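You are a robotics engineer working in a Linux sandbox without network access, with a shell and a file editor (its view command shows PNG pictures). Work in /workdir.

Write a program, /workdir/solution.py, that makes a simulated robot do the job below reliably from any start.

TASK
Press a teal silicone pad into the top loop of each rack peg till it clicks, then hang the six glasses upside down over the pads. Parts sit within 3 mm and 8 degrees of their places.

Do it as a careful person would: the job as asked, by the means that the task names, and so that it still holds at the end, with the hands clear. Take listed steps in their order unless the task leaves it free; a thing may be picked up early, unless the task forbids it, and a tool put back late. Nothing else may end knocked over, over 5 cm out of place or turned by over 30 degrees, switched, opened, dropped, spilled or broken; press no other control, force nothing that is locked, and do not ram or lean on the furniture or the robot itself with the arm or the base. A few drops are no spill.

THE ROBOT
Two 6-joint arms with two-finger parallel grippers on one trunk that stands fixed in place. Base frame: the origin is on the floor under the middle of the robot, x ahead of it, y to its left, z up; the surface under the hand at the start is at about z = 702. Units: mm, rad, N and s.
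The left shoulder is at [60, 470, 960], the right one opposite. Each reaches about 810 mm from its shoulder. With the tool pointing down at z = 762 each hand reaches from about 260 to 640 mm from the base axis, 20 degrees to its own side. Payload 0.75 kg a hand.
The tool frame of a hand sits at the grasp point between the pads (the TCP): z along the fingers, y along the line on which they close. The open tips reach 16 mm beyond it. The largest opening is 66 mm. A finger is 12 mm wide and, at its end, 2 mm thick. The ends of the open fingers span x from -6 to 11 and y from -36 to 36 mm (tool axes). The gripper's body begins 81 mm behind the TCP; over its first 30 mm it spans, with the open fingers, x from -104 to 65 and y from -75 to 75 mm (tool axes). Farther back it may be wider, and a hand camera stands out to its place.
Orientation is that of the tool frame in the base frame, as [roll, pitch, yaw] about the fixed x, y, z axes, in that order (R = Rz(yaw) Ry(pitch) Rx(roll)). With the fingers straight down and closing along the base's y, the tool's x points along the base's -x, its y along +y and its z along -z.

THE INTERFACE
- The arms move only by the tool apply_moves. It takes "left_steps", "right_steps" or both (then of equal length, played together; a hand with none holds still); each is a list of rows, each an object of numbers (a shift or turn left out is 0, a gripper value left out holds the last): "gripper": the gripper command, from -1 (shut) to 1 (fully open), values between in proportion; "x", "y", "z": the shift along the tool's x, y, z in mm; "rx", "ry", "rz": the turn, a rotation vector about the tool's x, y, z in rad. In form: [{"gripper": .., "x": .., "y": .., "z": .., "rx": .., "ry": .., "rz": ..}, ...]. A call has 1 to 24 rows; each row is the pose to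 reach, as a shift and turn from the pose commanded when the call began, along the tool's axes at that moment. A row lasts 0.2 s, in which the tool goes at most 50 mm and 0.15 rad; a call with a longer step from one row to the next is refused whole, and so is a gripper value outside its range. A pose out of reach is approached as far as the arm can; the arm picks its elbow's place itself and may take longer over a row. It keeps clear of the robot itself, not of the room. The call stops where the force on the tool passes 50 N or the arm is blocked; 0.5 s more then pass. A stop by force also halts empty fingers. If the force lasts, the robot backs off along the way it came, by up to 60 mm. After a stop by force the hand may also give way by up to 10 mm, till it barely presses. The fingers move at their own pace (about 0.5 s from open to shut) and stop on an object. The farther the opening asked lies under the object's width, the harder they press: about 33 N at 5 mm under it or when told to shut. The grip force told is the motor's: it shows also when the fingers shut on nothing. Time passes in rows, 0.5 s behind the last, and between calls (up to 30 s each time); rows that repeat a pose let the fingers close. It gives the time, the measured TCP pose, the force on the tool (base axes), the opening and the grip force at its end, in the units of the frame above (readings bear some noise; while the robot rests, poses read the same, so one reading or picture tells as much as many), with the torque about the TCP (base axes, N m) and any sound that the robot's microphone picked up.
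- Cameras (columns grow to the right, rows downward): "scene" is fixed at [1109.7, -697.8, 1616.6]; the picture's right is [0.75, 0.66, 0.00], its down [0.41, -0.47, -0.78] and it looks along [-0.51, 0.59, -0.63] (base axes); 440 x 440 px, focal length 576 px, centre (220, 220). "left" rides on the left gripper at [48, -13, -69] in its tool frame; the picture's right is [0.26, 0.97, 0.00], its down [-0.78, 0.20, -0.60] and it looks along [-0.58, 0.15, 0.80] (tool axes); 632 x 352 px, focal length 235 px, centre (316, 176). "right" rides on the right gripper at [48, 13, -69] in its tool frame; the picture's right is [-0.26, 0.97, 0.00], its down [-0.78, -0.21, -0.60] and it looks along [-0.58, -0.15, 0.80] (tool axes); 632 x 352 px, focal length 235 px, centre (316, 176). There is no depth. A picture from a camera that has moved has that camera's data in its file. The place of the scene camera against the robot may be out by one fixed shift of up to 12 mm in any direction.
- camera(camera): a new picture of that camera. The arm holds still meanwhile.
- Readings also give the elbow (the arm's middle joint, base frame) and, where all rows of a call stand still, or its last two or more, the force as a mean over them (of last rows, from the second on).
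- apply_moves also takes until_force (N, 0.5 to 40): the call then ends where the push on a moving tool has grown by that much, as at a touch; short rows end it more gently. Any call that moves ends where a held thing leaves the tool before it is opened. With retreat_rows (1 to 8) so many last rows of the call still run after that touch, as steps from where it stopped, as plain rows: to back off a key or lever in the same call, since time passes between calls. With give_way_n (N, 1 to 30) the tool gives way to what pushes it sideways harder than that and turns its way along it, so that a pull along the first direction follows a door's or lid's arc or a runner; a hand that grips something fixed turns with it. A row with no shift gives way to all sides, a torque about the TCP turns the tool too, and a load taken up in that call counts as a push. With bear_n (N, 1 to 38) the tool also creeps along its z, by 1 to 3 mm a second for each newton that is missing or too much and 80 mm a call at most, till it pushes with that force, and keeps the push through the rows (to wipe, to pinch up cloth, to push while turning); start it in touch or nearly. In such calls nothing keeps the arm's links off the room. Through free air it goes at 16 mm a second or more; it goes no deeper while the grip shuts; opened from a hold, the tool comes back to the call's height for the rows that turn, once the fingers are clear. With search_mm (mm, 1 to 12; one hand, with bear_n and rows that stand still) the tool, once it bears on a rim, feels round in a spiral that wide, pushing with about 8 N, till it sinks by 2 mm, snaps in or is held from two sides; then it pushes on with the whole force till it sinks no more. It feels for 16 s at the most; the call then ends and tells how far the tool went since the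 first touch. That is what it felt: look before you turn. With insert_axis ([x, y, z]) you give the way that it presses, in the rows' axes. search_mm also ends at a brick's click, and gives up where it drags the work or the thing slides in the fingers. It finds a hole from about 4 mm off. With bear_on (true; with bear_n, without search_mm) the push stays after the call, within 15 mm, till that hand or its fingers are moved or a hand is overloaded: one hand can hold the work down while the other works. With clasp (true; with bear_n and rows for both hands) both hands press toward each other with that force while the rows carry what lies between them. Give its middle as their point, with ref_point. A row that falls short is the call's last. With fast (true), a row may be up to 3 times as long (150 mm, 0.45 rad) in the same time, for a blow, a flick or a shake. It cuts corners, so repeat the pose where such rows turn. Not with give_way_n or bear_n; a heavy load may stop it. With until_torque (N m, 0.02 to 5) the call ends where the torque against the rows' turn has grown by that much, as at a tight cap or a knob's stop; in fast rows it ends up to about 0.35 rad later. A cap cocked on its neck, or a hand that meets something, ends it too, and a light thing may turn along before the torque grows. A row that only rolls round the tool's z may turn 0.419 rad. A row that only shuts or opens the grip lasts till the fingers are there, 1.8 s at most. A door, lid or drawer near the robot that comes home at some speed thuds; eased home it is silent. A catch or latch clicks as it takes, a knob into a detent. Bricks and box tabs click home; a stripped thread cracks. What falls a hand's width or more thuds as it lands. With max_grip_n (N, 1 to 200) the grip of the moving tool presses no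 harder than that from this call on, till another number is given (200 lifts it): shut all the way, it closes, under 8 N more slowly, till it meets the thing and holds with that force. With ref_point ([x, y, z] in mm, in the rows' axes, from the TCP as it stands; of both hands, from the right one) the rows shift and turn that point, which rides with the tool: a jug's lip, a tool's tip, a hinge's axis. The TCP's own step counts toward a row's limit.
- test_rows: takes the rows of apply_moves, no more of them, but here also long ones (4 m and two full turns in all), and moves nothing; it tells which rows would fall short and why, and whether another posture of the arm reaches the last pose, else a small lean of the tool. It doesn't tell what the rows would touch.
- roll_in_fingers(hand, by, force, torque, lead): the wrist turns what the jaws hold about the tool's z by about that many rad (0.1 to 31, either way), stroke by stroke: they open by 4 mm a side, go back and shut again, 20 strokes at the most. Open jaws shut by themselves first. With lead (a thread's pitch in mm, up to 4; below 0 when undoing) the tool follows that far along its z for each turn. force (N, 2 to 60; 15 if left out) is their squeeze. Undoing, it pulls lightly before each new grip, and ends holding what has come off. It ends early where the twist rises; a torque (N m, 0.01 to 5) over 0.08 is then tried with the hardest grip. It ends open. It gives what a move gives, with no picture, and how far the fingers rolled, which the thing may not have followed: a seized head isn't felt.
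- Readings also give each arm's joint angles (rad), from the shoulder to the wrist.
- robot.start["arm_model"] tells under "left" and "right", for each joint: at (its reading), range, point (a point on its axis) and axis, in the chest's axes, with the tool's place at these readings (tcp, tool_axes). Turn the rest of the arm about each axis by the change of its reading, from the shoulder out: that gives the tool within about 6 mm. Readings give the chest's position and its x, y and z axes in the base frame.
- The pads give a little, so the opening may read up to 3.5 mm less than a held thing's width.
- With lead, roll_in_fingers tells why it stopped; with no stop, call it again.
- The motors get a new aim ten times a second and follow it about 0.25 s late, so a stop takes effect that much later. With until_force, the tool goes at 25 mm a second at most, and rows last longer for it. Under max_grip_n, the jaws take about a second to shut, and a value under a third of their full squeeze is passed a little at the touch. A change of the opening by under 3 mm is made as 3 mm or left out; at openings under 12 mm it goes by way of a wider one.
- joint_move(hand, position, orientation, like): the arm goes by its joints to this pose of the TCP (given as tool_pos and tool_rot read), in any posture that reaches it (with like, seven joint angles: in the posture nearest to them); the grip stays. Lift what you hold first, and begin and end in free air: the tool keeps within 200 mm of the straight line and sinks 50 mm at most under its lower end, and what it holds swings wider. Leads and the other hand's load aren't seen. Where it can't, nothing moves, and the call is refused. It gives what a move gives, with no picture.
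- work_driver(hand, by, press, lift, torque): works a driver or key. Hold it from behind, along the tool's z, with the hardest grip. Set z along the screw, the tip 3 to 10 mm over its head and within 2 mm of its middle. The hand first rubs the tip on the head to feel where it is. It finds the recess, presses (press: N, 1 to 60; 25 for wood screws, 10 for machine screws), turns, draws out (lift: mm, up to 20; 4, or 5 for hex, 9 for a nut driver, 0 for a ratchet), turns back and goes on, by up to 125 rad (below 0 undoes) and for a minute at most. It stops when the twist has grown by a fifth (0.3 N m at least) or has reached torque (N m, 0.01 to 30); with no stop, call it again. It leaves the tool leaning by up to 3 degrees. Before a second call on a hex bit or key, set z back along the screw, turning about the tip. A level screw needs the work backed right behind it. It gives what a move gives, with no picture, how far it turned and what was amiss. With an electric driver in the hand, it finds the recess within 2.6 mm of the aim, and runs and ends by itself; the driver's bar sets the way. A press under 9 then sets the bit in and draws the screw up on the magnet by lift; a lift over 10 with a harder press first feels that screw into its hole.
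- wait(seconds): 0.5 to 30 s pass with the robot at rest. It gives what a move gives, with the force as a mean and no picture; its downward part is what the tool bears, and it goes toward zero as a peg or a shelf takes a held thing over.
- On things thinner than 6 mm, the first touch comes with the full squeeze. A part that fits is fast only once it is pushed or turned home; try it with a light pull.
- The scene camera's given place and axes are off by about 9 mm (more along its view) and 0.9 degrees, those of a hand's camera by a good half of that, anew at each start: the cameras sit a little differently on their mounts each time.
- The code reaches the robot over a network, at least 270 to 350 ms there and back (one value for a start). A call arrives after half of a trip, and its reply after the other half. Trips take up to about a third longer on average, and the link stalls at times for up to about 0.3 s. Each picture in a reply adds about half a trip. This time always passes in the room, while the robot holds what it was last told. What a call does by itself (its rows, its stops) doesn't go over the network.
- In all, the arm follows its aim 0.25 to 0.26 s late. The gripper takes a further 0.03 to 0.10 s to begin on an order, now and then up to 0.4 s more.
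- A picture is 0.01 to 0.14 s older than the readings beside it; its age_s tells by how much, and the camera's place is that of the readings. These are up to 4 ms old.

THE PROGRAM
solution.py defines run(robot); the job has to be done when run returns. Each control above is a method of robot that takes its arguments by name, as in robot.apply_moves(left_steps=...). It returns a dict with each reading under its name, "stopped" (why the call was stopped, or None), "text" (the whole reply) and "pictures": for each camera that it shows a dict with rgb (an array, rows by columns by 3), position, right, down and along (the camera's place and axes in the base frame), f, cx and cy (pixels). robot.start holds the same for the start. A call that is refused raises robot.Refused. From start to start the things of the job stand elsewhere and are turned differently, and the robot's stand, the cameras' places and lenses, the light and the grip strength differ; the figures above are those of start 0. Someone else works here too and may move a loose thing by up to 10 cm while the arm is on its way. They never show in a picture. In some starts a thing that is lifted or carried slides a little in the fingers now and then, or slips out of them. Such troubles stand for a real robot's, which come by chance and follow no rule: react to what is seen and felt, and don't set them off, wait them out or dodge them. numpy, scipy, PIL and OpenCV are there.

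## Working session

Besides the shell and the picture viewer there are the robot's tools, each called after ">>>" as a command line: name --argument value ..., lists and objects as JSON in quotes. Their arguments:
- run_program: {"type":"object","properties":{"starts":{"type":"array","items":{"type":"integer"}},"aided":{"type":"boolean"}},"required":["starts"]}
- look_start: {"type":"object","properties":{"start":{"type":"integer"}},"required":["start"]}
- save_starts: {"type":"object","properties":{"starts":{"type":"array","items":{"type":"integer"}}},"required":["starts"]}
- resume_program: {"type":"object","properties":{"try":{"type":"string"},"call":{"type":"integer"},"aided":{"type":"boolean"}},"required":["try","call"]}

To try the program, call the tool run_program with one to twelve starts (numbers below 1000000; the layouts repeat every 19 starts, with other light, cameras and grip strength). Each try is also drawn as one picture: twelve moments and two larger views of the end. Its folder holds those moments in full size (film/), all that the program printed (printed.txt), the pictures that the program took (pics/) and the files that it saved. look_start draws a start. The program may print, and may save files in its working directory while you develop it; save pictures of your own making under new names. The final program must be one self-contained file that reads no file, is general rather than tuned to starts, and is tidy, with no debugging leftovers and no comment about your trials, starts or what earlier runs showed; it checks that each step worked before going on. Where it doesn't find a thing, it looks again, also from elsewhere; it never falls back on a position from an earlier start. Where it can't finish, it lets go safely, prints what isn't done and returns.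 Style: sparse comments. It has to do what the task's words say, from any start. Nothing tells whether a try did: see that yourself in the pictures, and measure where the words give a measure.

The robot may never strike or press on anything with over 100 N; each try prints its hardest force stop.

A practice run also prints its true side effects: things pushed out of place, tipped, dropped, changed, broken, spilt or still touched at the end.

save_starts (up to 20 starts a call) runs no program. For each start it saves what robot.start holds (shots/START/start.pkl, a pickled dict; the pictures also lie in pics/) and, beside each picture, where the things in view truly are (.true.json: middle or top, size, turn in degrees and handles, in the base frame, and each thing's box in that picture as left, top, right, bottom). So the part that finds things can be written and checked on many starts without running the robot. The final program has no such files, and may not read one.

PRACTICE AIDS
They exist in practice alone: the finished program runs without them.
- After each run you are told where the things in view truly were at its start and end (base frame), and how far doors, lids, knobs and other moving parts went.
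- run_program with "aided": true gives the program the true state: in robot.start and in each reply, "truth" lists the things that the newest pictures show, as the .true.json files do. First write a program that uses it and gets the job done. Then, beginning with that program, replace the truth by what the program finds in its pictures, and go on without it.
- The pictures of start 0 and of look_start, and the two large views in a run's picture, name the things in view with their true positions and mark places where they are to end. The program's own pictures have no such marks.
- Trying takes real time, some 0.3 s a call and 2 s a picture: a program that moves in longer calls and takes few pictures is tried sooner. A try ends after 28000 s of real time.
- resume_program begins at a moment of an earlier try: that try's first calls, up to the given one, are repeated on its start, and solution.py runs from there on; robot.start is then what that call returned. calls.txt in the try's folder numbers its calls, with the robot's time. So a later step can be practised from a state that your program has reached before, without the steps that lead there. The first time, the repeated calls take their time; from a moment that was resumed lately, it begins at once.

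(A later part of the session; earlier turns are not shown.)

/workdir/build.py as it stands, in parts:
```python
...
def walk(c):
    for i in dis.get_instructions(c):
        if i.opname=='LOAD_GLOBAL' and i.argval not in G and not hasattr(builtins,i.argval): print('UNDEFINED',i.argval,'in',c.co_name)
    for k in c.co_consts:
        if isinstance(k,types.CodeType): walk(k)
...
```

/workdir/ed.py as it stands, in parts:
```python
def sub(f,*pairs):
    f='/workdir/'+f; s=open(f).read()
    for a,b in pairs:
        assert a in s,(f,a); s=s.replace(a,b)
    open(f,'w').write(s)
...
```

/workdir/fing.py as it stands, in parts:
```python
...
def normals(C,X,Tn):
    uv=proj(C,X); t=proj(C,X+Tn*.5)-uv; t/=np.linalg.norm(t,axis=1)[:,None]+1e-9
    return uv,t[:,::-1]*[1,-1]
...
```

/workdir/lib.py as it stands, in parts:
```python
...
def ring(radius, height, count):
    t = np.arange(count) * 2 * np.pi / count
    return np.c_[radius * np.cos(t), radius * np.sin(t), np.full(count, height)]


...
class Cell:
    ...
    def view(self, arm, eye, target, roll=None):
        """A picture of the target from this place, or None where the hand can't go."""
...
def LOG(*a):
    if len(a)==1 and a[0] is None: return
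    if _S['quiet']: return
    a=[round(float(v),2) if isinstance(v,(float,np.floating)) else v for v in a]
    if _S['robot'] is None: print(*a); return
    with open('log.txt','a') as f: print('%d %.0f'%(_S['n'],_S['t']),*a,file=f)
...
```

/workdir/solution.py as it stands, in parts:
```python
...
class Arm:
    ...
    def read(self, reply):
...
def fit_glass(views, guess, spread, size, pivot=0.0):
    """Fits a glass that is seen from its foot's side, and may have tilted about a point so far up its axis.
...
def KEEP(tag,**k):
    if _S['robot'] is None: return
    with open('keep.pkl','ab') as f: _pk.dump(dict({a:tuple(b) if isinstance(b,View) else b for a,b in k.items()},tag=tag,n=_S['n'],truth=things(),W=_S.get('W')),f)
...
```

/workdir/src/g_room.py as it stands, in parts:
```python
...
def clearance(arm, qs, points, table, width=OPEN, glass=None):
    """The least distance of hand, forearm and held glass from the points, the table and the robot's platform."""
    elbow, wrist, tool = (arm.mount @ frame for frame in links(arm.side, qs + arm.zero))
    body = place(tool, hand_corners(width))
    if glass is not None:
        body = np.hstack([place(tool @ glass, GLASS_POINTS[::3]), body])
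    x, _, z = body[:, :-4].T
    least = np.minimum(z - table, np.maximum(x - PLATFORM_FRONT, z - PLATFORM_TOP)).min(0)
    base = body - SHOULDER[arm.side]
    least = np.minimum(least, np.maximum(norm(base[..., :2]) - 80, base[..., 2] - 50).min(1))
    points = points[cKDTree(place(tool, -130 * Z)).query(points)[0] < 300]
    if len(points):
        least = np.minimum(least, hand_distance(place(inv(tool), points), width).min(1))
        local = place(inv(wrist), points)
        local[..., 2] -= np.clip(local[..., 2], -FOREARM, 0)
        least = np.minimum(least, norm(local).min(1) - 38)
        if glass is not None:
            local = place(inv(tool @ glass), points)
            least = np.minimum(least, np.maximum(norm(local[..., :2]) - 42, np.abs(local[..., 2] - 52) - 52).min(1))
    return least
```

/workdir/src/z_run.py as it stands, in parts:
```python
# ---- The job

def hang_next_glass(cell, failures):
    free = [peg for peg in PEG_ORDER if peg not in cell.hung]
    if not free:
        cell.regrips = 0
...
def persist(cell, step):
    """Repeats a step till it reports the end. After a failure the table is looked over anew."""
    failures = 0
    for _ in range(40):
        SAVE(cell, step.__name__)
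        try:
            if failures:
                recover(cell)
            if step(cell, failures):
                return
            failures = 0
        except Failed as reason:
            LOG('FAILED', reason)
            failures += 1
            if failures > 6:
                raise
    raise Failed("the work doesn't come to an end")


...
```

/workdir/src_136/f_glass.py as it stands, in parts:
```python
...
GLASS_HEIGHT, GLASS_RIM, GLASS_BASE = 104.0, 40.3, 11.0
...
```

```bash
cd /workdir && rm -rf src_145 && cp -r src src_145 && python build.py final && wc solution.py && awk 'length>120{print FILENAME":"FNR": "$0}' solution.py; cat > t/lint.py <<'E'
import ast,sys
t=ast.parse(open('/workdir/solution.py').read())
for f in ast.walk(t):
    if isinstance(f,ast.FunctionDef):
        st={n.id for n in ast.walk(f) if isinstance(n,ast.Name) and isinstance(n.ctx,ast.Store)}|{a.arg for a in f.args.args}
        ld={n.id for n in ast.walk(f) if isinstance(n,ast.Name) and isinstance(n.ctx,ast.Load)}
        u=st-ld-{'_','self'}
        if u: print(f.name,u)
names={n.id for n in ast.walk(t) if isinstance(n,ast.Name)}
for n in t.body:
    if isinstance(n,(ast.Import,ast.ImportFrom)):
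        for a in n.names:
            if (a.asname or a.name) not in names: print('import',a.name)
# defaults never overridden / always overridden
defs={f.name:f for f in ast.walk(t) if isinstance(f,ast.FunctionDef)}
calls={}
for c in ast.walk(t):
    if isinstance(c,ast.Call):
        k=c.func.id if isinstance(c.func,ast.Name) else getattr(c.func,'attr',None); calls.setdefault(k,[]).append(c)
for k,f in defs.items():
    A=[a.arg for a in f.args.args if a.arg!='self']
    for i in range(len(A)-len(f.args.defaults),len(A)):
        if not any(len(c.args)>i or any(isinstance(a,ast.Starred) for a in c.args) or any(w.arg==A[i] for w in c.keywords) for c in calls.get(k,[])): print('default only',k,A[i])
E
python t/lint.py; grep -n -i "truth\|open(\|pickle\|print(\|VERBOSE" solution.py; sed -n 1,30p solution.py; cat src/k_glasses.py | grep -v "^ *\(LOG\|KEEP\|TRUE\|CHECK\)("
```

```text
 2115 12982 99211 solution.py
solution.py:527:     probes = pixels[:, None, None] + (steps[..., None] + width[:, None, None] * taps)[..., None] * normals[:, None, None]
solution.py:631:         """Searches for the rack near its last place, or at first wherever gold shows, and starts its estimate afresh."""
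solution.py:766:     votes = sum(cv2.filter2D(field[..., i], -1, band * wave) for i, wave in enumerate((1, np.cos(angle), np.sin(angle))))
solution.py:772:     corner, shape = np.r_[low[:2], table + size * (GLASS_HEIGHT - 1)], tuple(np.int32(np.subtract(high, low)[:2] / step))
solution.py:885:     return np.float32(np.clip(np.minimum(level, 3 - 20 * np.ptp(colour, 2) / (colour.max(2) + 20)), -1, 1) * ~view.hidden)
solution.py:936: GLASS_POINTS = np.vstack([ring(wall_radius(h), h, 24) for h in (30, 55, 80, 104)] + [ring(28, 0, 12), ring(34.7, 5, 60)])
clearance {'elbow'}
check_glass {'quality'}
default only finger_mask grow
default only lower beyond
default only choose plenty
default only sight_rack slid
2090:        print("Broke off a step:", reason)
2113:            print(f"Not done: {count} {what}")
2115:        print("Not done: the rack isn't back in its place")
import itertools
from collections import namedtuple
from contextlib import contextmanager, suppress

import cv2
import numpy as np
from scipy import ndimage
from scipy.optimize import least_squares
from scipy.spatial import cKDTree
from scipy.spatial.transform import Rotation

DEG = np.pi / 180
SPINS = np.arange(-180, 180, 5) * DEG
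X, Y, Z = np.eye(3)
SIDES = ("left", "right")


class Failed(Exception):
    pass


# ---- Geometry

def norm(v):
    return np.linalg.norm(v, axis=-1)


def unit(v):
    return np.asarray(v) / (norm(v)[..., None] + 1e-12)

# ---- Handling glasses. They are wider than the fingertips open, so the left hand takes them by the wall, and the
# right hand by the foot, slantwise and deep between its fingers, where these stand farther apart.

PEG_ORDER = (2, 5, 1, 4, 0, 3)
PINCH_HEIGHT = 94.0
FIRM_HOLD = shift([-20.5, 0, -35]) @ turn(1, -30 * DEG) @ shift(-19 * Z)
SLIM_HOLD = shift([-19.4, 0, -32]) @ turn(1, -25 * DEG) @ shift(-11 * Z)  # fits between two hung glasses


def rim_grips(cell, spot):
    """Tool poses that pinch an upright glass's wall, and how far each of them leans along it, camera up."""
    spin, lean, flip = grid(SPINS[::2], np.array([0, 18, 30, 40, 50, 60]) * DEG, [np.pi / 2, -np.pi / 2]).T
    wall = shift(spot) @ turn(2, spin) @ shift(cell.size * np.array([39.6, 0, PINCH_HEIGHT])) @ turn(1, np.pi + 0.07)
    inset = np.c_[np.full(len(lean), -1.5), 0 * lean, 6 * np.sin(lean) - 4]
    return wall @ turn(2, flip) @ turn(1, lean) @ shift(inset), lean


def find_rim(cell, arm, spot, least):
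    """Where a hand's camera sees a glass stand, near a spot, or None."""
    view = arm.look()
    found = spot_glasses([view], spot - 110, spot + 110, cell.table, cell.size, 0.75, 0)
    return next((other for other, score in found if score > least and nearest(other, cell.glasses) > 50), None)


def go_over_glass(cell, spot):
    """Brings a hand over a glass. Returns its arm and the tool pose that pinches the glass's wall."""
    tools, lean = rim_grips(cell, spot)
    for arm in (cell.left, cell.right):
        grip = cell.choose_low(arm, tools, 30, 50 * lean)
        if grip is not None:
            cell.travel(arm, shift(60 * Z) @ grip, width=OPEN)
            return arm, grip
    raise Failed("a glass stands where no hand can get at it")


def take_glass(cell, index):
    """Lifts a glass by its wall. Returns the arm that holds it."""
    spot = cell.glasses.pop(index)
    for _ in range(3):
        arm, grip = go_over_glass(cell, spot)
        seen = find_rim(cell, arm, spot, 0.27)
        if seen is None:
            raise Failed("a glass isn't where it was seen")
        moved, spot = seen - spot, seen
        if norm(moved) < 12:
            break
    else:
        raise Failed("a glass isn't made out")
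    grip = shift(moved) @ grip
    with arm.dip():
        for height in (32, 1.5):
            arm.line(shift(height * Z) @ grip, speed=50, width=30)
            seen = find_rim(cell, arm, spot, 0.2)
            if seen is not None and norm(seen - spot) > 8:
                raise Failed("a glass has moved")
        arm.settle(grip, (2.5, 1.2, 2))
        arm.glass = inv(arm.tool) @ shift(spot)
        arm.glass[1, 3] = place(inv(grip), spot)[1]
        arm.grip(0)
    if arm.width < 1.2:
        raise Failed("a glass wasn't gripped")
    return arm


def plan_handover(cell, held):
    """Where the left hand offers the glass, level under its fingers and low, and how the right hand comes at it."""
    left, right, pinch = cell.left, cell.right, heading_of(inv(held)[:3, 3])
    spins = pinch + np.array([-96, -84, 84, 96]) * DEG
    x, y, heading, dip, spin = grid([280, 320, 370], [0, 60, 120], range(60, 121, 10), [-15, 0, 15], spins).T
    for up in (170, 205, 250, 320, 400):
        offers = pose(aim(heading * DEG, dip * DEG, np.pi - pinch), np.c_[x, y, np.full(len(x), cell.table + up)])
        poses = [(right, offers @ turn(2, spin) @ shift(-back * Z) @ inv(FIRM_HOLD)) for back in (0, 50, 100)]
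        poses.append((left, offers @ inv(held)))
        ease = np.min([arm.leeway(tools) for arm, tools in poses], 0)
        twisted = np.nan_to_num(np.abs(right.inverse(poses[0][1])[:, [3, 5]]).sum(1))
        order = np.argsort(0.03 * twisted - np.minimum(ease, 0.45))[:(ease > 0.3).sum()]
        for some in np.array_split(order, 8):
            room = np.min([cell.room(arm, tools[some]) for arm, tools in poses], 0)
            for best in some[room > 35]:
                return offers[best], spin[best]
    raise Failed("there is no room to hand a glass over")


def find_foot(cell, arm, glass):
    """Comes at a glass's foot along its axis, looking as it goes. Returns the glass's pose."""
    views = []
    for back in (100, 70, 35):
        arm.line(glass @ shift(-back * Z) @ inv(FIRM_HOLD), speed=60)
        views.append(arm.look())
        for share in (back / 90, 0.35):
            spread = share * np.array([0.06, 0.06, 0.001, 3, 3, 3])
            glass, quality = fit_glass(views, glass, spread, cell.size, pivot=PINCH_HEIGHT)
        if quality < 0.36:
            raise Failed("a glass's foot isn't made out")
    return glass


def grip_foot(arm, glass, hold):
    for back in (16, 0):
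        tool = glass @ shift(-back * Z) @ inv(hold)
        arm.line(tool, speed=30)
        arm.settle(tool, (1.6, 1, 1.6 + back / 8), hold)
    if not 55 < arm.grip(0) < OPEN - 0.8:
        arm.release(OPEN)
        raise Failed(f"the {arm.side} hand doesn't get hold of a glass")
    arm.glass = hold


def hand_over(cell):
    left, right = cell.left, cell.right
    offer, spin = plan_handover(cell, left.glass)
    cell.travel(left, offer @ inv(left.glass))
    glass, cell.at_work = left.tool @ left.glass @ turn(2, spin), None
    cell.travel(right, glass @ shift(-100 * Z) @ inv(FIRM_HOLD), width=OPEN)
    with right.dip(-glass[:3, 2]):
        grip_foot(right, find_foot(cell, right, glass), FIRM_HOLD)
        left.release(34)
    cell.at_work = left.side
    if right.width < 50:
        raise Failed("a glass has slipped between the hands")


def check_glass(cell, view):
    arm = cell.right
    seen, quality = fit_glass([view], arm.tool @ arm.glass, (0.015, 0.04, 0.001, 2, 0.3, 1), cell.size)
    if arm.width < 50:
        raise Failed("a glass has left the right hand")
    arm.glass = inv(arm.tool) @ seen
    return seen


def go_over_peg(cell, peg, hold):
    cell.travel(cell.right, cell.rack @ shift(120 * Z) @ cell.hanging(peg) @ inv(hold), OPEN)


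@contextmanager
def under_handle(cell, peg):
    """Takes the fingers down past the rack's handle, a little outward, and afterwards back up the same way."""
    arm, (x, y, _) = cell.right, LOOPS[peg]
    with arm.dip():
        for tool in shift(grid([9 * np.sign(x)], [0.035 * y], [-32, -78]) @ cell.rack[:3, :3].T) @ arm.tool:
            arm.line(tool, speed=55)
            if arm.tool[2, 3] > tool[2, 3] + 8:
                raise Failed("the hand is held up on its way down to a peg")
        try:
            yield
        finally:
            arm.line(tool)


def drawn_back(tool, up):
    """Above a pose at a peg and back along the fingers: straight above it, they would catch on the rack's handle."""
    return shift(up * Z) @ tool @ shift(-8 * Z)


def let_go_at(cell, peg, glass):
    arm = cell.right
    arm.rise(3, speed=20)
    arm.settle(shift(1.8 * Z) @ glass @ inv(arm.glass), (0.6, 0.6, 1), arm.glass)
    cell.hung[peg] = np.inf
    arm.release(OPEN)
    arm.line(drawn_back(arm.tool, 8), speed=40)


def set_on_pad(cell, peg, goal):
    """Lowers the held glass onto a pad, and lets go of it right over that. Returns the pose that it should have."""
    arm = cell.right
    arm.lower(goal @ inv(arm.glass))
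    view = arm.look()
    glass = check_glass(cell, view)
    off = pad_under(view, glass, cell.size)
    arm.relax()
    if norm((glass - goal)[:3, 3]) > 10:
        raise Failed("a glass doesn't come to rest on its pad")
    goal = goal if off is None else pose(goal, glass[:3, 3] + off)
    let_go_at(cell, peg, goal)
    return goal


def straighten_glass(cell, peg, view, goal):
    """Sets a glass straight that hangs tilted on its peg. Tells whether there was one."""
    arm, (glass, quality) = cell.right, fit_tilted_glass(view, goal, cell.size)
    if quality < 0.37:
        return False
    turns, points = SPINS[32:41], cell.obstacles(arm, but=peg)
    ways = np.array([glass @ shift(-37 * Z), glass, goal])[:, None] @ turn(2, turns)
    room = np.min([cell.room(arm, stage @ inv(SLIM_HOLD), points=points) for stage in ways], 0)
    if room.max() < -8:
        raise Failed("a glass hangs tilted where the hand can't get at it")
    _, glass, goal = ways[:, np.argmax(np.minimum(room, 5) - np.abs(turns))]
    for share in (1, 0.5):
        arm.line(glass @ shift(-37 * Z) @ inv(SLIM_HOLD), speed=60)
        view = arm.look()
        glass, quality = fit_glass([view], glass, share * np.array([0.05, 0.05, 0.001, 3, 3, 3]), cell.size)
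    if quality < 0.4:
        return False
    cell.regrips += 1
    grip_foot(arm, glass, SLIM_HOLD)
    cell.hung.pop(peg, None)
    arm.line(*np.array([glass, goal]) @ shift(-9 * Z) @ inv(SLIM_HOLD), speed=50)
    set_on_pad(cell, peg, goal)
    return True


def centre_glass(cell, peg, glass, limits):
    """Takes a peg's glass up again and again till it is no farther off its pad than the limit.
    Returns the pose that it should have."""
    arm, regripped = cell.right, False
    for limit in limits + (np.inf,):
        arm.line(drawn_back(glass @ inv(SLIM_HOLD), 30), speed=60)
        view = arm.look()
        seen, quality = fit_hung_glass(view, glass, cell.size)
        off = pad_under(view, seen, cell.size) if quality > 0.35 else None
        if off is None and straighten_glass(cell, peg, view, glass):
            continue
        if off is None and peg in cell.hung:
            raise Failed("a hung glass isn't made out")
        if off is None:
            break
        if regripped:
            cell.drift = np.clip(cell.drift + 0.4 * np.clip(off @ seen[:3, :3], -3, 3), -2.2, 2.2)
        cell.hung[peg], glass = norm(off), pose(glass, seen[:3, 3] + off)
        if norm(off) < limit:
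            break
        cell.regrips, regripped = cell.regrips + 1, True
        grip_foot(arm, seen, SLIM_HOLD)
        del cell.hung[peg]
        check_glass(cell, arm.look())
        let_go_at(cell, peg, glass @ shift(cell.drift))
    return glass


def hang_glass(cell, peg):
    """Hangs the glass in the right hand over a pad."""
    arm = cell.right
    for _ in range(3):
        go_over_peg(cell, peg, arm.glass)
        held, view = arm.glass, arm.look()
        check_glass(cell, view)
        if norm((arm.glass - held)[:3, 3]) < 2.5:
            break
    goal = cell.sight_rack(arm, view) @ cell.hanging(peg)
    with under_handle(cell, peg):
        arm.line(drawn_back(goal @ inv(arm.glass), 4), speed=70)
        goal = centre_glass(cell, peg, set_on_pad(cell, peg, goal), (1.5, 1.5, 1.7, 1.9, 2.1))
    if norm((goal - cell.rack @ cell.hanging(peg))[:2, 3]) > 4:
        cell.seek_rack()


def inspect_peg(cell, peg):
    """Centres the glass on a peg if need be. Tells whether there is one."""
    go_over_peg(cell, peg, SLIM_HOLD)
    with under_handle(cell, peg):
        centre_glass(cell, peg, cell.rack @ cell.hanging(peg), (2.1, 2.0, 2.2, 2.5))
    return peg in cell.hung


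def all_centred(cell):
    """Looks at each hung glass from two places. Tells whether all are still well over their pads."""
    hanging = {peg: cell.rack @ cell.hanging(peg) for peg in cell.hung}
    for peg in sorted(hanging, key=lambda peg: hanging[peg][1, 3]):
        foot, offs = hanging[peg][:3, 3], []
        arm = cell.left if foot[1] > 0 else cell.right
        for back in (120, 170):
            with suppress(Failed):
                view = cell.view(arm, foot + 150 * Z - back * arm.outward(foot), foot - 10 * Z, roll=0)
                offs.append(view and pad_from_afar(view, hanging[peg], cell.size))
        cell.hung[peg] = min((norm(off) for off in offs if off is not None), default=cell.hung[peg])
    return max(cell.hung.values()) < 2.5
```

```bash
cd /workdir && grep -n "grow" src/c_image.py; grep -n "elbow" src/*.py; sed -n '/^def spot_glasses/,/^def /p' src/f_glass.py | head -30; grep -n -B8 "votes = sum" src/f_glass.py; python - <<'E'
from ed import *
sub('src/d_rack.py',("    probes = pixels[:, None, None] + (steps[..., None] + width[:, None, None] * taps)[..., None] * normals[:, None, None]\n",
"    offsets = steps[..., None] + width[:, None, None] * taps\n    probes = pixels[:, None, None] + offsets[..., None] * normals[:, None, None]\n"),
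("or at first wherever gold shows, and starts its estimate afresh.","at first wherever gold shows, and restarts its estimate."))
sub('src/f_glass.py',("    votes = sum(cv2.filter2D(field[..., i], -1, band * wave) for i, wave in enumerate((1, np.cos(angle), np.sin(angle))))\n",
"    waves = 1, np.cos(angle), np.sin(angle)\n    votes = sum(cv2.filter2D(field[..., i], -1, band * wave) for i, wave in enumerate(waves))\n"),
("    corner, shape = np.r_[low[:2], table + size * (GLASS_HEIGHT - 1)], tuple(np.int32(np.subtract(high, low)[:2] / step))\n",
"    corner = np.r_[low[:2], table + size * (GLASS_HEIGHT - 1)]\n    shape = tuple(np.int32(np.subtract(high, low)[:2] / step))\n"),
("    return np.float32(np.clip(np.minimum(level, 3 - 20 * np.ptp(colour, 2) / (colour.max(2) + 20)), -1, 1) * ~view.hidden)\n",
"    colourless = 3 - 20 * np.ptp(colour, 2) / (colour.max(2) + 20)\n    return np.float32(np.clip(np.minimum(level, colourless), -1, 1) * ~view.hidden)\n"))
sub('src/g_room.py',("for h in (30, 55, 80, 104)] + [ring(28, 0, 12), ring(34.7, 5, 60)])","for h in (30, 55, 80, 104)]\n                         + [ring(28, 0, 12), ring(34.7, 5, 60)])"),
("    elbow, wrist, tool = (arm.mount","    _, wrist, tool = (arm.mount"))
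sub('src/k_glasses.py',("OPEN - 0.8","OPEN - 0.5"))
sub('src/z_run.py',("        except Failed as reason:\n            LOG('FAILED', reason)","        except SETBACKS:\n            LOG('FAILED', repr(__import__('sys').exc_info()[1]))"),
("    except Failed as reason:\n        print","    except SETBACKS as reason:\n        print"),
("# ---- The job\n","# ---- The job\n\nSETBACKS = (Failed, ValueError)  # the latter comes of a fit or a pose without a solution\n\n"))
E
grep -n -A5 "^def check_glass" src/k_glasses.py
```

```text
81:def finger_mask(eye, width, grow=5):
88:    return cv2.dilate(mask, np.ones((2 * grow + 1,) * 2, np.uint8)) > 0
src/a_geometry.py:116:    """Frames of the elbow, the wrist and the tool."""
src/a_geometry.py:118:    elbow = shift(SHOULDER[side]) @ turn(2, s * q[0]) @ turn(1, q[1]) @ shift(UPPER_ARM)
src/a_geometry.py:119:    wrist = elbow @ turn(1, q[2]) @ shift(FOREARM * Z)
src/a_geometry.py:120:    return elbow, wrist, wrist @ turn(2, s * q[3]) @ turn(1, q[4]) @ turn(2, s * q[5]) @ shift(HAND * Z)
src/a_geometry.py:124:    """Joint angles with the elbow up; NaN out of reach."""
src/g_room.py:32:    elbow, wrist, tool = (arm.mount @ frame for frame in links(arm.side, qs + arm.zero))
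def spot_glasses(views, low, high, table, size, step=1.5, slack=3.0):
    """Feet of upright glasses between two corners on the table, with their scores, the clearest first."""
    corner, shape = np.r_[low[:2], table + size * (GLASS_HEIGHT - 1)], tuple(np.int32(np.subtract(high, low)[:2] / step))
    votes, shown = 0, 0.3
    for view in views:
        more, seen = rim_votes(view, corner, shape, step, size * GLASS_RIM)
        votes = votes + seen * cv2.dilate(more, np.ones((2 * int(slack / step) + 1,) * 2))
        shown = shown + seen ** 2
    score = blur(votes / shown, 0.5 + slack / step / 2)
    peaks = np.argwhere((score == ndimage.maximum_filter(score, int(100 / step))) & (score > 0.15))
    found = [(np.r_[corner[:2] + step * peak, table], score[tuple(peak)]) for peak in peaks]
    return sorted(found, key=lambda f: -f[1])


def edge_field(rgb):
24-    rows, columns = np.ogrid[:shape[0], :shape[1]]
25-    x, y, height = (view.camera[:3, 3] - corner) / step
26-    shown *= (np.hypot(rows - x, columns - y) < 1.6 * height) & (warp[2, 0] * columns + warp[2, 1] * rows > -warp[2, 2])
27-    shown = cv2.erode(shown, np.ones((5, 5)))
28-    field = line_field(flat, 1.5 / step) * shown[..., None]
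29-    rows, columns = np.mgrid[-1:1:(2 * int(radius / step) + 5) * 1j, -1:1:(2 * int(radius / step) + 5) * 1j]
30-    band = np.maximum(1 - np.abs(np.hypot(rows, columns) * (len(rows) // 2) - radius / step), 0)
31-    band, angle = band / band.sum(), 2 * np.arctan2(rows, columns)
32:    votes = sum(cv2.filter2D(field[..., i], -1, band * wave) for i, wave in enumerate((1, np.cos(angle), np.sin(angle))))
136:def check_glass(cell, view):
137-    arm = cell.right
138-    seen, quality = fit_glass([view], arm.tool @ arm.glass, (0.015, 0.04, 0.001, 2, 0.3, 1), cell.size)
139-    LOG('  held', untwist(inv(arm.tool @ min((FIRM_HOLD, SLIM_HOLD), key=lambda h: abs(h - arm.glass)[2, 3])) @ seen) * [57, 57, 57, 1, 1, 1], quality, arm.width)
140-    KEEP('ingrip', view=view, guess=arm.tool @ arm.glass, size=cell.size, spread=(0.015, 0.04, 0.001, 2, 0.3, 1))
141-    if arm.width < 50:
```

```bash
cd /workdir && python - <<'E'
from ed import *
sub('src/k_glasses.py',("    seen, quality = fit_glass([view], arm.tool @ arm.glass,","    seen, _ = fit_glass([view], arm.tool @ arm.glass,"),("* [57, 57, 57, 1, 1, 1], quality, arm.width)\n    KEEP('ingrip'","* [57, 57, 57, 1, 1, 1], _, arm.width)\n    KEEP('ingrip'"))
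E
python build.py; python build.py final && awk 'length>120{print FILENAME":"FNR": "$0}' solution.py; python t/lint.py; rm -rf src_146; cp -r src src_146; cp solution.py final_146.py; tail -n 75 solution.py
```

```text
default only finger_mask grow
default only lower beyond
default only choose plenty
default only sight_rack slid
            arm.pad = arm.glass = None
        if arm.pad is not None or arm.glass is not None and not (keep_glass and arm.holds_foot):
            set_aside(cell, arm)


def recover(cell):
    near = cell.arms[cell.at_work or "right"].tool[:3, 3]
    empty_hands(cell, keep_glass=True)
    try:
        cell.seek_rack()
    except Failed:
        empty_hands(cell)
        cell.seek_rack()
    if cell.right.glass is None:
        cell.survey(near=near)


def persist(cell, step):
    """Repeats a step till it reports the end. After a failure the table is looked over anew."""
    failures = 0
    for _ in range(40):
        try:
            if failures:
                recover(cell)
            if step(cell, failures):
                return
            failures = 0
        except SETBACKS:
            failures += 1
            if failures > 6:
                raise
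    raise Failed("the work doesn't come to an end")


def fill_rack(cell, views):
    cell.survey(views)
    for step in (clear_way, bring_rack, fit_next_pad, hang_next_glass):
        persist(cell, step)


def park(cell):
    for arm in cell.arms.values():
        cell.travel(arm, rest_pose(arm))


def succeeds(stage, *arguments):
    try:
        stage(*arguments)
    except SETBACKS as reason:
        print("Broke off a step:", reason)
        return False
    return True


def work(cell):
    """The rack is drawn near to be filled. Things that it hems in there can be got at once it is back in its place."""
    first_views, cell.home = cell.calibrate(), cell.rack
    for views in (first_views, [], []):
        filled = succeeds(fill_rack, cell, views)
        persist(cell, return_rack)
        if filled and all_centred(cell):
            break


def run(robot):
    cell = Cell(robot)
    succeeds(work, cell)
    succeeds(park, cell)
    missing = {"pads aren't in": 6 - len(cell.padded), "glasses aren't hung": 6 - len(cell.hung),
               "glasses may hang off the middle of their pads": sum(off > 3 for off in cell.hung.values())}
    for what, count in missing.items():
        if count:
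            print(f"Not done: {count} {what}")
    if cell.home is not None and apart(cell.home, cell.rack) > 47:
        print("Not done: the rack isn't back in its place")
```

>>> run_program --starts '[143,144,145,146,147,148,149,150,151,152]'

```text
start 143: the program ran to its end; ended at 2254 s after 989 calls; force stops 0; side effects: none; picture: runs/146_start143/film.png
truly, at the start (base frame, mm): embossed glass middle [374.0, 408.0, 751.0], turned -100.0 degrees; embossed glass middle [483.0, 389.0, 751.0], turned -54.0 degrees; embossed glass middle [373.0, 155.0, 751.0], turned -68.0 degrees; embossed glass middle [503.0, 240.0, 751.0], turned 36.0 degrees; embossed glass middle [645.0, 448.0, 751.0], turned 47.0 degrees; embossed glass middle [652.0, 302.0, 751.0], turned 125.0 degrees; silicone pad middle [395.0, -20.0, 707.0], turned 86.0 degrees; silicone pad middle [444.0, -307.0, 707.0], turned -135.0 degrees; silicone pad middle [348.0, -147.0, 707.0], turned 157.0 degrees; silicone pad middle [510.0, -147.0, 707.0], turned 121.0 degrees; silicone pad middle [443.0, -72.0, 707.0], turned 106.0 degrees; silicone pad middle [472.0, -220.0, 707.0], turned 3.0 degrees; glass rack middle [561.0, 56.0, 813.0], turned -80.0 degrees; drip tray middle [561.0, 56.0, 706.0], turned -80.0 degrees; folded paper middle [591.0, -243.0, 704.0], its own corners [[584.0, -180.0, 712.0], [593.0, -306.0, 699.0], [600.0, -306.0, 699.0], [589.0, -180.0, 712.0]], 100% lying open; folded paper middle [679.0, -166.0, 705.0], its own corners [[628.0, -229.0, 703.0], [714.0, -166.0, 699.0], [674.0, -131.0, 699.0], [624.0, -226.0, 703.0]], 100% lying open
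truly, at the end (base frame, mm): embossed glass middle [623.0, -50.0, 834.0], turned 86.0 degrees; embossed glass middle [497.0, -43.0, 834.0], turned 43.0 degrees; embossed glass middle [630.0, 43.0, 834.0], turned -159.0 degrees; embossed glass middle [503.0, 52.0, 834.0], turned -70.0 degrees; embossed glass middle [636.0, 139.0, 834.0], turned 180.0 degrees; embossed glass middle [509.0, 146.0, 834.0], turned -59.0 degrees; crisp box middle [549.0, -493.0, 722.0], turned -101.0 degrees
truly, parts that move: tea box flap turns from 0 (shut) to 160 (open) degrees: 155.1 at the start, 155.1 to 155.1 on the way, 155.1 at the end; left table drawer slides from 0 (shut) to 440 (open) mm: 64.4 at the start, 64.4 to 64.4 on the way, 64.4 at the end

start 144: the program ran to its end; ended at 2014 s after 906 calls; force stops 0; side effects: none; picture: runs/146_start144/film.png
truly, at the start (base frame, mm): embossed glass middle [374.0, 344.0, 765.0], turned 13.0 degrees; embossed glass middle [484.0, 480.0, 765.0], turned 41.0 degrees; embossed glass middle [411.0, 224.0, 765.0], turned 152.0 degrees; embossed glass middle [538.0, 189.0, 765.0], turned 22.0 degrees; embossed glass middle [731.0, 272.0, 765.0], turned 90.0 degrees; embossed glass middle [628.0, 191.0, 765.0], turned 89.0 degrees; silicone pad middle [441.0, -390.0, 721.0], turned -172.0 degrees; silicone pad middle [388.0, -39.0, 721.0], turned -12.0 degrees; silicone pad middle [332.0, -385.0, 721.0], turned -34.0 degrees; silicone pad middle [484.0, -301.0, 721.0], turned 178.0 degrees; silicone pad middle [535.0, -239.0, 721.0], turned 91.0 degrees; silicone pad middle [389.0, -175.0, 721.0], turned -17.0 degrees; glass rack middle [557.0, -36.0, 828.0], turned -84.0 degrees; drip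 tray middle [557.0, -36.0, 721.0], turned -84.0 degrees
truly, at the end (base frame, mm): embossed glass middle [614.0, -135.0, 848.0], turned -12.0 degrees; embossed glass middle [486.0, -140.0, 848.0], turned 155.0 degrees; embossed glass middle [611.0, -41.0, 848.0], turned -174.0 degrees; embossed glass middle [481.0, -47.0, 848.0], turned -51.0 degrees; embossed glass middle [606.0, 53.0, 848.0], turned 158.0 degrees; embossed glass middle [478.0, 48.0, 848.0], turned 64.0 degrees; folded paper middle [564.0, -336.0, 719.0], its own corners [[561.0, -273.0, 726.0], [561.0, -399.0, 713.0], [568.0, -399.0, 713.0], [567.0, -273.0, 726.0]], 100% lying open; crisp box middle [503.0, -582.0, 737.0], turned -105.0 degrees
truly, parts that move: tea box flap turns from 0 (shut) to 160 (open) degrees: 107 at the start, 107 to 107 on the way, 107 at the end; left table drawer slides from 0 (shut) to 440 (open) mm: 78.1 at the start, 78.1 to 78.1 on the way, 78.1 at the end

start 145: the program ran to its end; ended at 1885 s after 872 calls; force stops 0; side effects: none; picture: runs/146_start145/film.png
truly, at the start (base frame, mm): embossed glass middle [375.0, 415.0, 748.0], turned -102.0 degrees; embossed glass middle [510.0, 428.0, 748.0], turned -69.0 degrees; embossed glass middle [401.0, 299.0, 748.0], turned 99.0 degrees; embossed glass middle [557.0, 191.0, 748.0], turned 30.0 degrees; embossed glass middle [520.0, 316.0, 748.0], turned -84.0 degrees; embossed glass middle [758.0, 328.0, 748.0], turned -66.0 degrees; silicone pad middle [624.0, -192.0, 704.0], turned -137.0 degrees; silicone pad middle [509.0, -183.0, 704.0], turned 108.0 degrees; silicone pad middle [404.0, -7.0, 704.0], turned 83.0 degrees; silicone pad middle [584.0, -353.0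, 704.0], turned 80.0 degrees; silicone pad middle [450.0, -90.0, 704.0], turned -59.0 degrees; silicone pad middle [476.0, -311.0, 704.0], turned -98.0 degrees; glass rack middle [593.0, 11.0, 811.0], turned -78.0 degrees; drip tray middle [593.0, 11.0, 704.0], turned -78.0 degrees
truly, at the end (base frame, mm): embossed glass middle [660.0, -90.0, 831.0], turned 107.0 degrees; embossed glass middle [661.0, 4.0, 831.0], turned 80.0 degrees; embossed glass middle [531.0, -88.0, 831.0], turned 67.0 degrees; embossed glass middle [662.0, 100.0, 831.0], turned 75.0 degrees; embossed glass middle [532.0, 6.0, 831.0], turned 68.0 degrees; embossed glass middle [533.0, 100.0, 831.0], turned 133.0 degrees
truly, parts that move: tea box flap turns from 0 (shut) to 160 (open) degrees: 134.4 at the start, 134.4 to 134.4 on the way, 134.4 at the end

start 146: the program ran to its end; ended at 2151 s after 927 calls; force stops 0; side effects: none; picture: runs/146_start146/film.png
truly, at the start (base frame, mm): embossed glass middle [332.0, 488.0, 757.0], turned -32.0 degrees; embossed glass middle [673.0, 448.0, 757.0], turned -94.0 degrees; embossed glass middle [351.0, 362.0, 757.0], turned -69.0 degrees; embossed glass middle [348.0, 231.0, 757.0], turned -150.0 degrees; embossed glass middle [572.0, 375.0, 757.0], turned 95.0 degrees; embossed glass middle [683.0, 254.0, 757.0], turned -83.0 degrees; silicone pad middle [514.0, -230.0, 714.0], turned 104.0 degrees; silicone pad middle [573.0, -60.0, 714.0], turned -149.0 degrees; silicone pad middle [375.0, -251.0, 714.0], turned 134.0 degrees; silicone pad middle [396.0, 32.0, 714.0], turned 84.0 degrees; silicone pad middle [432.0, -67.0, 714.0], turned 12.0 degrees; silicone pad middle [516.0, -118.0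, 714.0], turned 171.0 degrees; glass rack middle [536.0, 110.0, 818.0], turned -79.0 degrees; drip tray middle [536.0, 110.0, 713.0], turned -79.0 degrees; folded paper middle [574.0, -187.0, 711.0], its own corners [[564.0, -125.0, 719.0], [577.0, -251.0, 706.0], [584.0, -250.0, 706.0], [570.0, -124.0, 719.0]], 100% lying open; tea box flap middle [569.0, -289.0, 779.0], turned to 143.0 degrees (shut 0.0, open 160.0)
truly, at the end (base frame, mm): embossed glass middle [595.0, 8.0, 838.0], turned 58.0 degrees; embossed glass middle [612.0, 191.0, 838.0], turned -174.0 degrees; embossed glass middle [470.0, 20.0, 838.0], turned -118.0 degrees; embossed glass middle [603.0, 98.0, 838.0], turned 123.0 degrees; embossed glass middle [479.0, 111.0, 838.0], turned 78.0 degrees; embossed glass middle [489.0, 203.0, 838.0], turned -73.0 degrees; crisp box middle [535.0, -439.0, 729.0], turned -99.0 degrees; tea box flap middle [562.0, -281.0, 752.0], turned to 143.0 degrees (shut 0.0, open 160.0)
truly, parts that move: tea box flap turns from 0 (shut) to 160 (open) degrees: 143 at the start, 143 to 143 on the way, 143 at the end; left table drawer slides from 0 (shut) to 440 (open) mm: 38.2 at the start, 38.2 to 38.2 on the way, 38.2 at the end

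start 147: the program ran to its end; ended at 9990 s after 4365 calls; force stops 0; side effects: none; picture: runs/146_start147/film.png
truly, at the start (base frame, mm): embossed glass middle [410.0, 402.0, 749.0], turned -104.0 degrees; embossed glass middle [528.0, 443.0, 749.0], turned -64.0 degrees; embossed glass middle [444.0, 263.0, 749.0], turned -15.0 degrees; embossed glass middle [564.0, 204.0, 749.0], turned 24.0 degrees; embossed glass middle [653.0, 365.0, 749.0], turned 98.0 degrees; embossed glass middle [725.0, 223.0, 749.0], turned 86.0 degrees; silicone pad middle [457.0, -197.0, 705.0], turned -126.0 degrees; silicone pad middle [433.0, 13.0, 705.0], turned 116.0 degrees; silicone pad middle [363.0, -257.0, 705.0], turned 82.0 degrees; silicone pad middle [433.0, 126.0, 705.0], turned 74.0 degrees; silicone pad middle [438.0, -79.0, 705.0], turned -30.0 degrees; silicone pad middle [489.0, -284.0, 705.0], turned -123.0 degrees; glass rack middle [579.0, 20.0, 811.0], turned -84.0 degrees; drip tray middle [579.0, 20.0, 705.0], turned -84.0 degrees
truly, at the end (base frame, mm): embossed glass middle [632.0, -87.0, 831.0], turned 111.0 degrees; embossed glass middle [642.0, 5.0, 831.0], turned 77.0 degrees; embossed glass middle [506.0, -77.0, 831.0], turned 164.0 degrees; embossed glass middle [513.0, 17.0, 831.0], turned 148.0 degrees; embossed glass middle [648.0, 99.0, 831.0], turned -22.0 degrees; embossed glass middle [521.0, 110.0, 831.0], turned -4.0 degrees; crisp box middle [527.0, -526.0, 718.0], turned -105.0 degrees
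truly, parts that move: tea box flap turns from 0 (shut) to 160 (open) degrees: 128.7 at the start, 128.7 to 128.7 on the way, 128.7 at the end

start 148: the program ran to its end; ended at 2750 s after 1209 calls; force stops 0; side effects: none; picture: runs/146_start148/film.png
truly, at the start (base frame, mm): embossed glass middle [374.0, 353.0, 750.0], turned -90.0 degrees; embossed glass middle [483.0, 402.0, 750.0], turned -63.0 degrees; embossed glass middle [394.0, 201.0, 750.0], turned -129.0 degrees; embossed glass middle [548.0, 200.0, 750.0], turned 7.0 degrees; embossed glass middle [626.0, 347.0, 750.0], turned -157.0 degrees; embossed glass middle [653.0, 201.0, 750.0], turned 111.0 degrees; silicone pad middle [564.0, -206.0, 706.0], turned 81.0 degrees; silicone pad middle [450.0, -174.0, 706.0], turned -151.0 degrees; silicone pad middle [317.0, -108.0, 706.0], turned -65.0 degrees; silicone pad middle [446.0, -9.0, 706.0], turned 32.0 degrees; silicone pad middle [486.0, -283.0, 706.0], turned 22.0 degrees; silicone pad middle [542.0, -272.0, 706.0], turned 96.0 degrees; glass rack middle [599.0, -12.0, 812.0], turned -79.0 degrees; drip tray middle [599.0, -12.0, 706.0], turned -79.0 degrees
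truly, at the end (base frame, mm): embossed glass middle [669.0, -115.0, 833.0], turned 83.0 degrees; embossed glass middle [671.0, -21.0, 833.0], turned -123.0 degrees; embossed glass middle [542.0, -110.0, 833.0], turned 92.0 degrees; embossed glass middle [675.0, 74.0, 833.0], turned 149.0 degrees; embossed glass middle [542.0, -17.0, 833.0], turned -87.0 degrees; embossed glass middle [546.0, 79.0, 833.0], turned -113.0 degrees
truly, parts that move: tea box flap turns from 0 (shut) to 160 (open) degrees: 152.1 at the start, 152.1 to 152.1 on the way, 152.1 at the end

start 149: the program ran to its end; ended at 3871 s after 1747 calls; force stops 0; side effects: none; picture: runs/146_start149/film.png
truly, at the start (base frame, mm): embossed glass middle [355.0, 384.0, 752.0], turned -62.0 degrees; embossed glass middle [493.0, 338.0, 752.0], turned -55.0 degrees; embossed glass middle [374.0, 166.0, 752.0], turned 133.0 degrees; embossed glass middle [509.0, 201.0, 752.0], turned 21.0 degrees; embossed glass middle [676.0, 366.0, 752.0], turned -29.0 degrees; embossed glass middle [711.0, 215.0, 752.0], turned -116.0 degrees; silicone pad middle [408.0, -72.0, 708.0], turned -167.0 degrees; silicone pad middle [445.0, -179.0, 708.0], turned 3.0 degrees; silicone pad middle [329.0, -184.0, 708.0], turned 10.0 degrees; silicone pad middle [437.0, -263.0, 708.0], turned 39.0 degrees; silicone pad middle [545.0, -239.0, 708.0], turned -104.0 degrees; silicone pad middle [530.0, -178.0, 708.0], turned 23.0 degrees; glass rack middle [564.0, 1.0, 815.0], turned -80.0 degrees; drip tray middle [564.0, 1.0, 708.0], turned -80.0 degrees; folded paper middle [595.0, -297.0, 706.0], its own corners [[587.0, -235.0, 713.0], [596.0, -361.0, 700.0], [604.0, -360.0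, 700.0], [592.0, -234.0, 713.0]], 100% lying open
truly, at the end (base frame, mm): embossed glass middle [627.0, -107.0, 835.0], turned 58.0 degrees; embossed glass middle [634.0, -13.0, 835.0], turned -140.0 degrees; embossed glass middle [501.0, -97.0, 835.0], turned 17.0 degrees; embossed glass middle [506.0, -4.0, 835.0], turned 108.0 degrees; embossed glass middle [640.0, 83.0, 835.0], turned -81.0 degrees; embossed glass middle [512.0, 91.0, 835.0], turned -25.0 degrees
truly, parts that move: tea box flap turns from 0 (shut) to 160 (open) degrees: 143.9 at the start, 143.9 to 143.9 on the way, 143.9 at the end; bottle flip cap turns from 0 (shut) to 150 (open) degrees: 128 at the start, 128 to 128 on the way, 128 at the end
Broke off a step: a pad lies where no hand can get at it
Broke off a step: a pad lies where no hand can get at it

start 150: the program ran to its end; ended at 2183 s after 949 calls; force stops 0; side effects: none; picture: runs/146_start150/film.png
truly, at the start (base frame, mm): embossed glass middle [369.0, 39.0, 763.0], turned 106.0 degrees; embossed glass middle [344.0, 448.0, 763.0], turned 0.0 degrees; embossed glass middle [403.0, 315.0, 763.0], turned 163.0 degrees; embossed glass middle [509.0, 199.0, 763.0], turned 33.0 degrees; embossed glass middle [706.0, 352.0, 763.0], turned 50.0 degrees; embossed glass middle [718.0, 194.0, 763.0], turned 98.0 degrees; silicone pad middle [380.0, -131.0, 720.0], turned 99.0 degrees; silicone pad middle [488.0, -195.0, 720.0], turned 101.0 degrees; silicone pad middle [352.0, -373.0, 720.0], turned 4.0 degrees; silicone pad middle [601.0, -157.0, 720.0], turned -21.0 degrees; silicone pad middle [533.0, -327.0, 720.0], turned -28.0 degrees; silicone pad middle [495.0, -270.0, 720.0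], turned -51.0 degrees; glass rack middle [554.0, 20.0, 824.0], turned -75.0 degrees; drip tray middle [554.0, 20.0, 720.0], turned -75.0 degrees
truly, at the end (base frame, mm): embossed glass middle [620.0, 12.0, 843.0], turned -138.0 degrees; embossed glass middle [620.0, -78.0, 843.0], turned 16.0 degrees; embossed glass middle [496.0, -79.0, 843.0], turned 5.0 degrees; embossed glass middle [494.0, 12.0, 843.0], turned 130.0 degrees; embossed glass middle [619.0, 105.0, 843.0], turned -11.0 degrees; embossed glass middle [496.0, 103.0, 843.0], turned 1.0 degrees
truly, parts that move: tea box flap turns from 0 (shut) to 160 (open) degrees: 130.6 at the start, 130.6 to 130.6 on the way, 130.6 at the end

start 151: the program ran to its end; ended at 2115 s after 944 calls; force stops 0; side effects: none; picture: runs/146_start151/film.png
truly, at the start (base frame, mm): embossed glass middle [438.0, 396.0, 756.0], turned -151.0 degrees; embossed glass middle [668.0, 424.0, 756.0], turned 145.0 degrees; embossed glass middle [386.0, 41.0, 756.0], turned 57.0 degrees; embossed glass middle [646.0, 146.0, 756.0], turned 4.0 degrees; embossed glass middle [690.0, 301.0, 756.0], turned 171.0 degrees; embossed glass middle [454.0, 206.0, 756.0], turned -82.0 degrees; silicone pad middle [397.0, -367.0, 712.0], turned -165.0 degrees; silicone pad middle [418.0, -186.0, 712.0], turned 168.0 degrees; silicone pad middle [225.0, -350.0, 712.0], turned 161.0 degrees; silicone pad middle [498.0, -321.0, 712.0], turned 36.0 degrees; silicone pad middle [412.0, -70.0, 712.0], turned 40.0 degrees; silicone pad middle [510.0, -228.0, 712.0], turned -134.0 degrees; glass rack middle [558.0, -45.0, 818.0], turned -86.0 degrees; drip tray middle [558.0, -45.0, 711.0],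 turned -86.0 degrees; folded paper middle [554.0, -345.0, 709.0], its own corners [[554.0, -282.0, 717.0], [549.0, -408.0, 704.0], [556.0, -408.0, 704.0], [559.0, -282.0, 717.0]], 100% lying open; tea box flap middle [546.0, -483.0, 795.0], turned to 148.7 degrees (shut 0.0, open 160.0)
truly, at the end (base frame, mm): embossed glass middle [611.0, -138.0, 839.0], turned -25.0 degrees; embossed glass middle [478.0, -55.0, 839.0], turned 138.0 degrees; embossed glass middle [606.0, -47.0, 839.0], turned -92.0 degrees; embossed glass middle [472.0, 41.0, 839.0], turned -156.0 degrees; embossed glass middle [601.0, 48.0, 839.0], turned -133.0 degrees; embossed glass middle [485.0, -148.0, 839.0], turned 50.0 degrees; tea box flap middle [546.0, -483.0, 795.0], turned to 148.7 degrees (shut 0.0, open 160.0); crisp box middle [484.0, -589.0, 727.0], turned -107.0 degrees; folded paper middle [554.0, -345.0, 709.0], its own corners [[554.0, -282.0, 717.0], [549.0, -408.0, 704.0], [556.0, -408.0, 704.0], [559.0, -282.0, 717.0]], 100% lying open
truly, parts that move: tea box flap turns from 0 (shut) to 160 (open) degrees: 148.7 at the start, 148.7 to 148.7 on the way, 148.7 at the end

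start 152: the program ran to its end; ended at 2051 s after 923 calls; force stops 0; side effects: none; picture: runs/146_start152/film.png
truly, at the start (base frame, mm): embossed glass middle [382.0, 405.0, 754.0], turned -75.0 degrees; embossed glass middle [507.0, 433.0, 754.0], turned -70.0 degrees; embossed glass middle [414.0, 233.0, 754.0], turned -18.0 degrees; embossed glass middle [552.0, 224.0, 754.0], turned 31.0 degrees; embossed glass middle [694.0, 382.0, 754.0], turned 76.0 degrees; embossed glass middle [756.0, 221.0, 754.0], turned -162.0 degrees; silicone pad middle [433.0, -37.0, 709.0], turned 77.0 degrees; silicone pad middle [473.0, -287.0, 709.0], turned -97.0 degrees; silicone pad middle [320.0, -17.0, 709.0], turned -104.0 degrees; silicone pad middle [406.0, -137.0, 709.0], turned 27.0 degrees; silicone pad middle [473.0, -222.0, 709.0], turned 86.0 degrees; silicone pad middle [531.0, -301.0, 709.0], turned -85.0 degrees; glass rack middle [574.0, 17.0, 816.0], turned -85.0 degrees; drip tray middle [574.0, 17.0, 709.0], turned -85.0 degrees; folded paper middle [580.0, -283.0, 707.0], its own corners [[577.0, -220.0, 714.0], [576.0, -346.0, 702.0], [583.0, -346.0, 702.0], [583.0, -220.0, 714.0]], 100% lying open
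truly, at the end (base frame, mm): embossed glass middle [631.0, -92.0, 836.0], turned 76.0 degrees; embossed glass middle [640.0, 3.0, 836.0], turned 74.0 degrees; embossed glass middle [503.0, -78.0, 836.0], turned 168.0 degrees; embossed glass middle [511.0, 15.0, 836.0], turned 132.0 degrees; embossed glass middle [650.0, 96.0, 836.0], turned 4.0 degrees; embossed glass middle [521.0, 109.0, 836.0], turned -148.0 degrees; crisp box middle [517.0, -528.0, 724.0], turned -106.0 degrees
truly, parts that move: tea box flap turns from 0 (shut) to 160 (open) degrees: 147.8 at the start, 147.8 to 147.8 on the way, 147.8 at the end; bottle flip cap turns from 0 (shut) to 150 (open) degrees: 138.2 at the start, 138.2 to 138.2 on the way, 138.2 at the end; left table drawer slides from 0 (shut) to 440 (open) mm: 33.8 at the start, 33.8 to 33.8 on the way, 33.8 at the end
```

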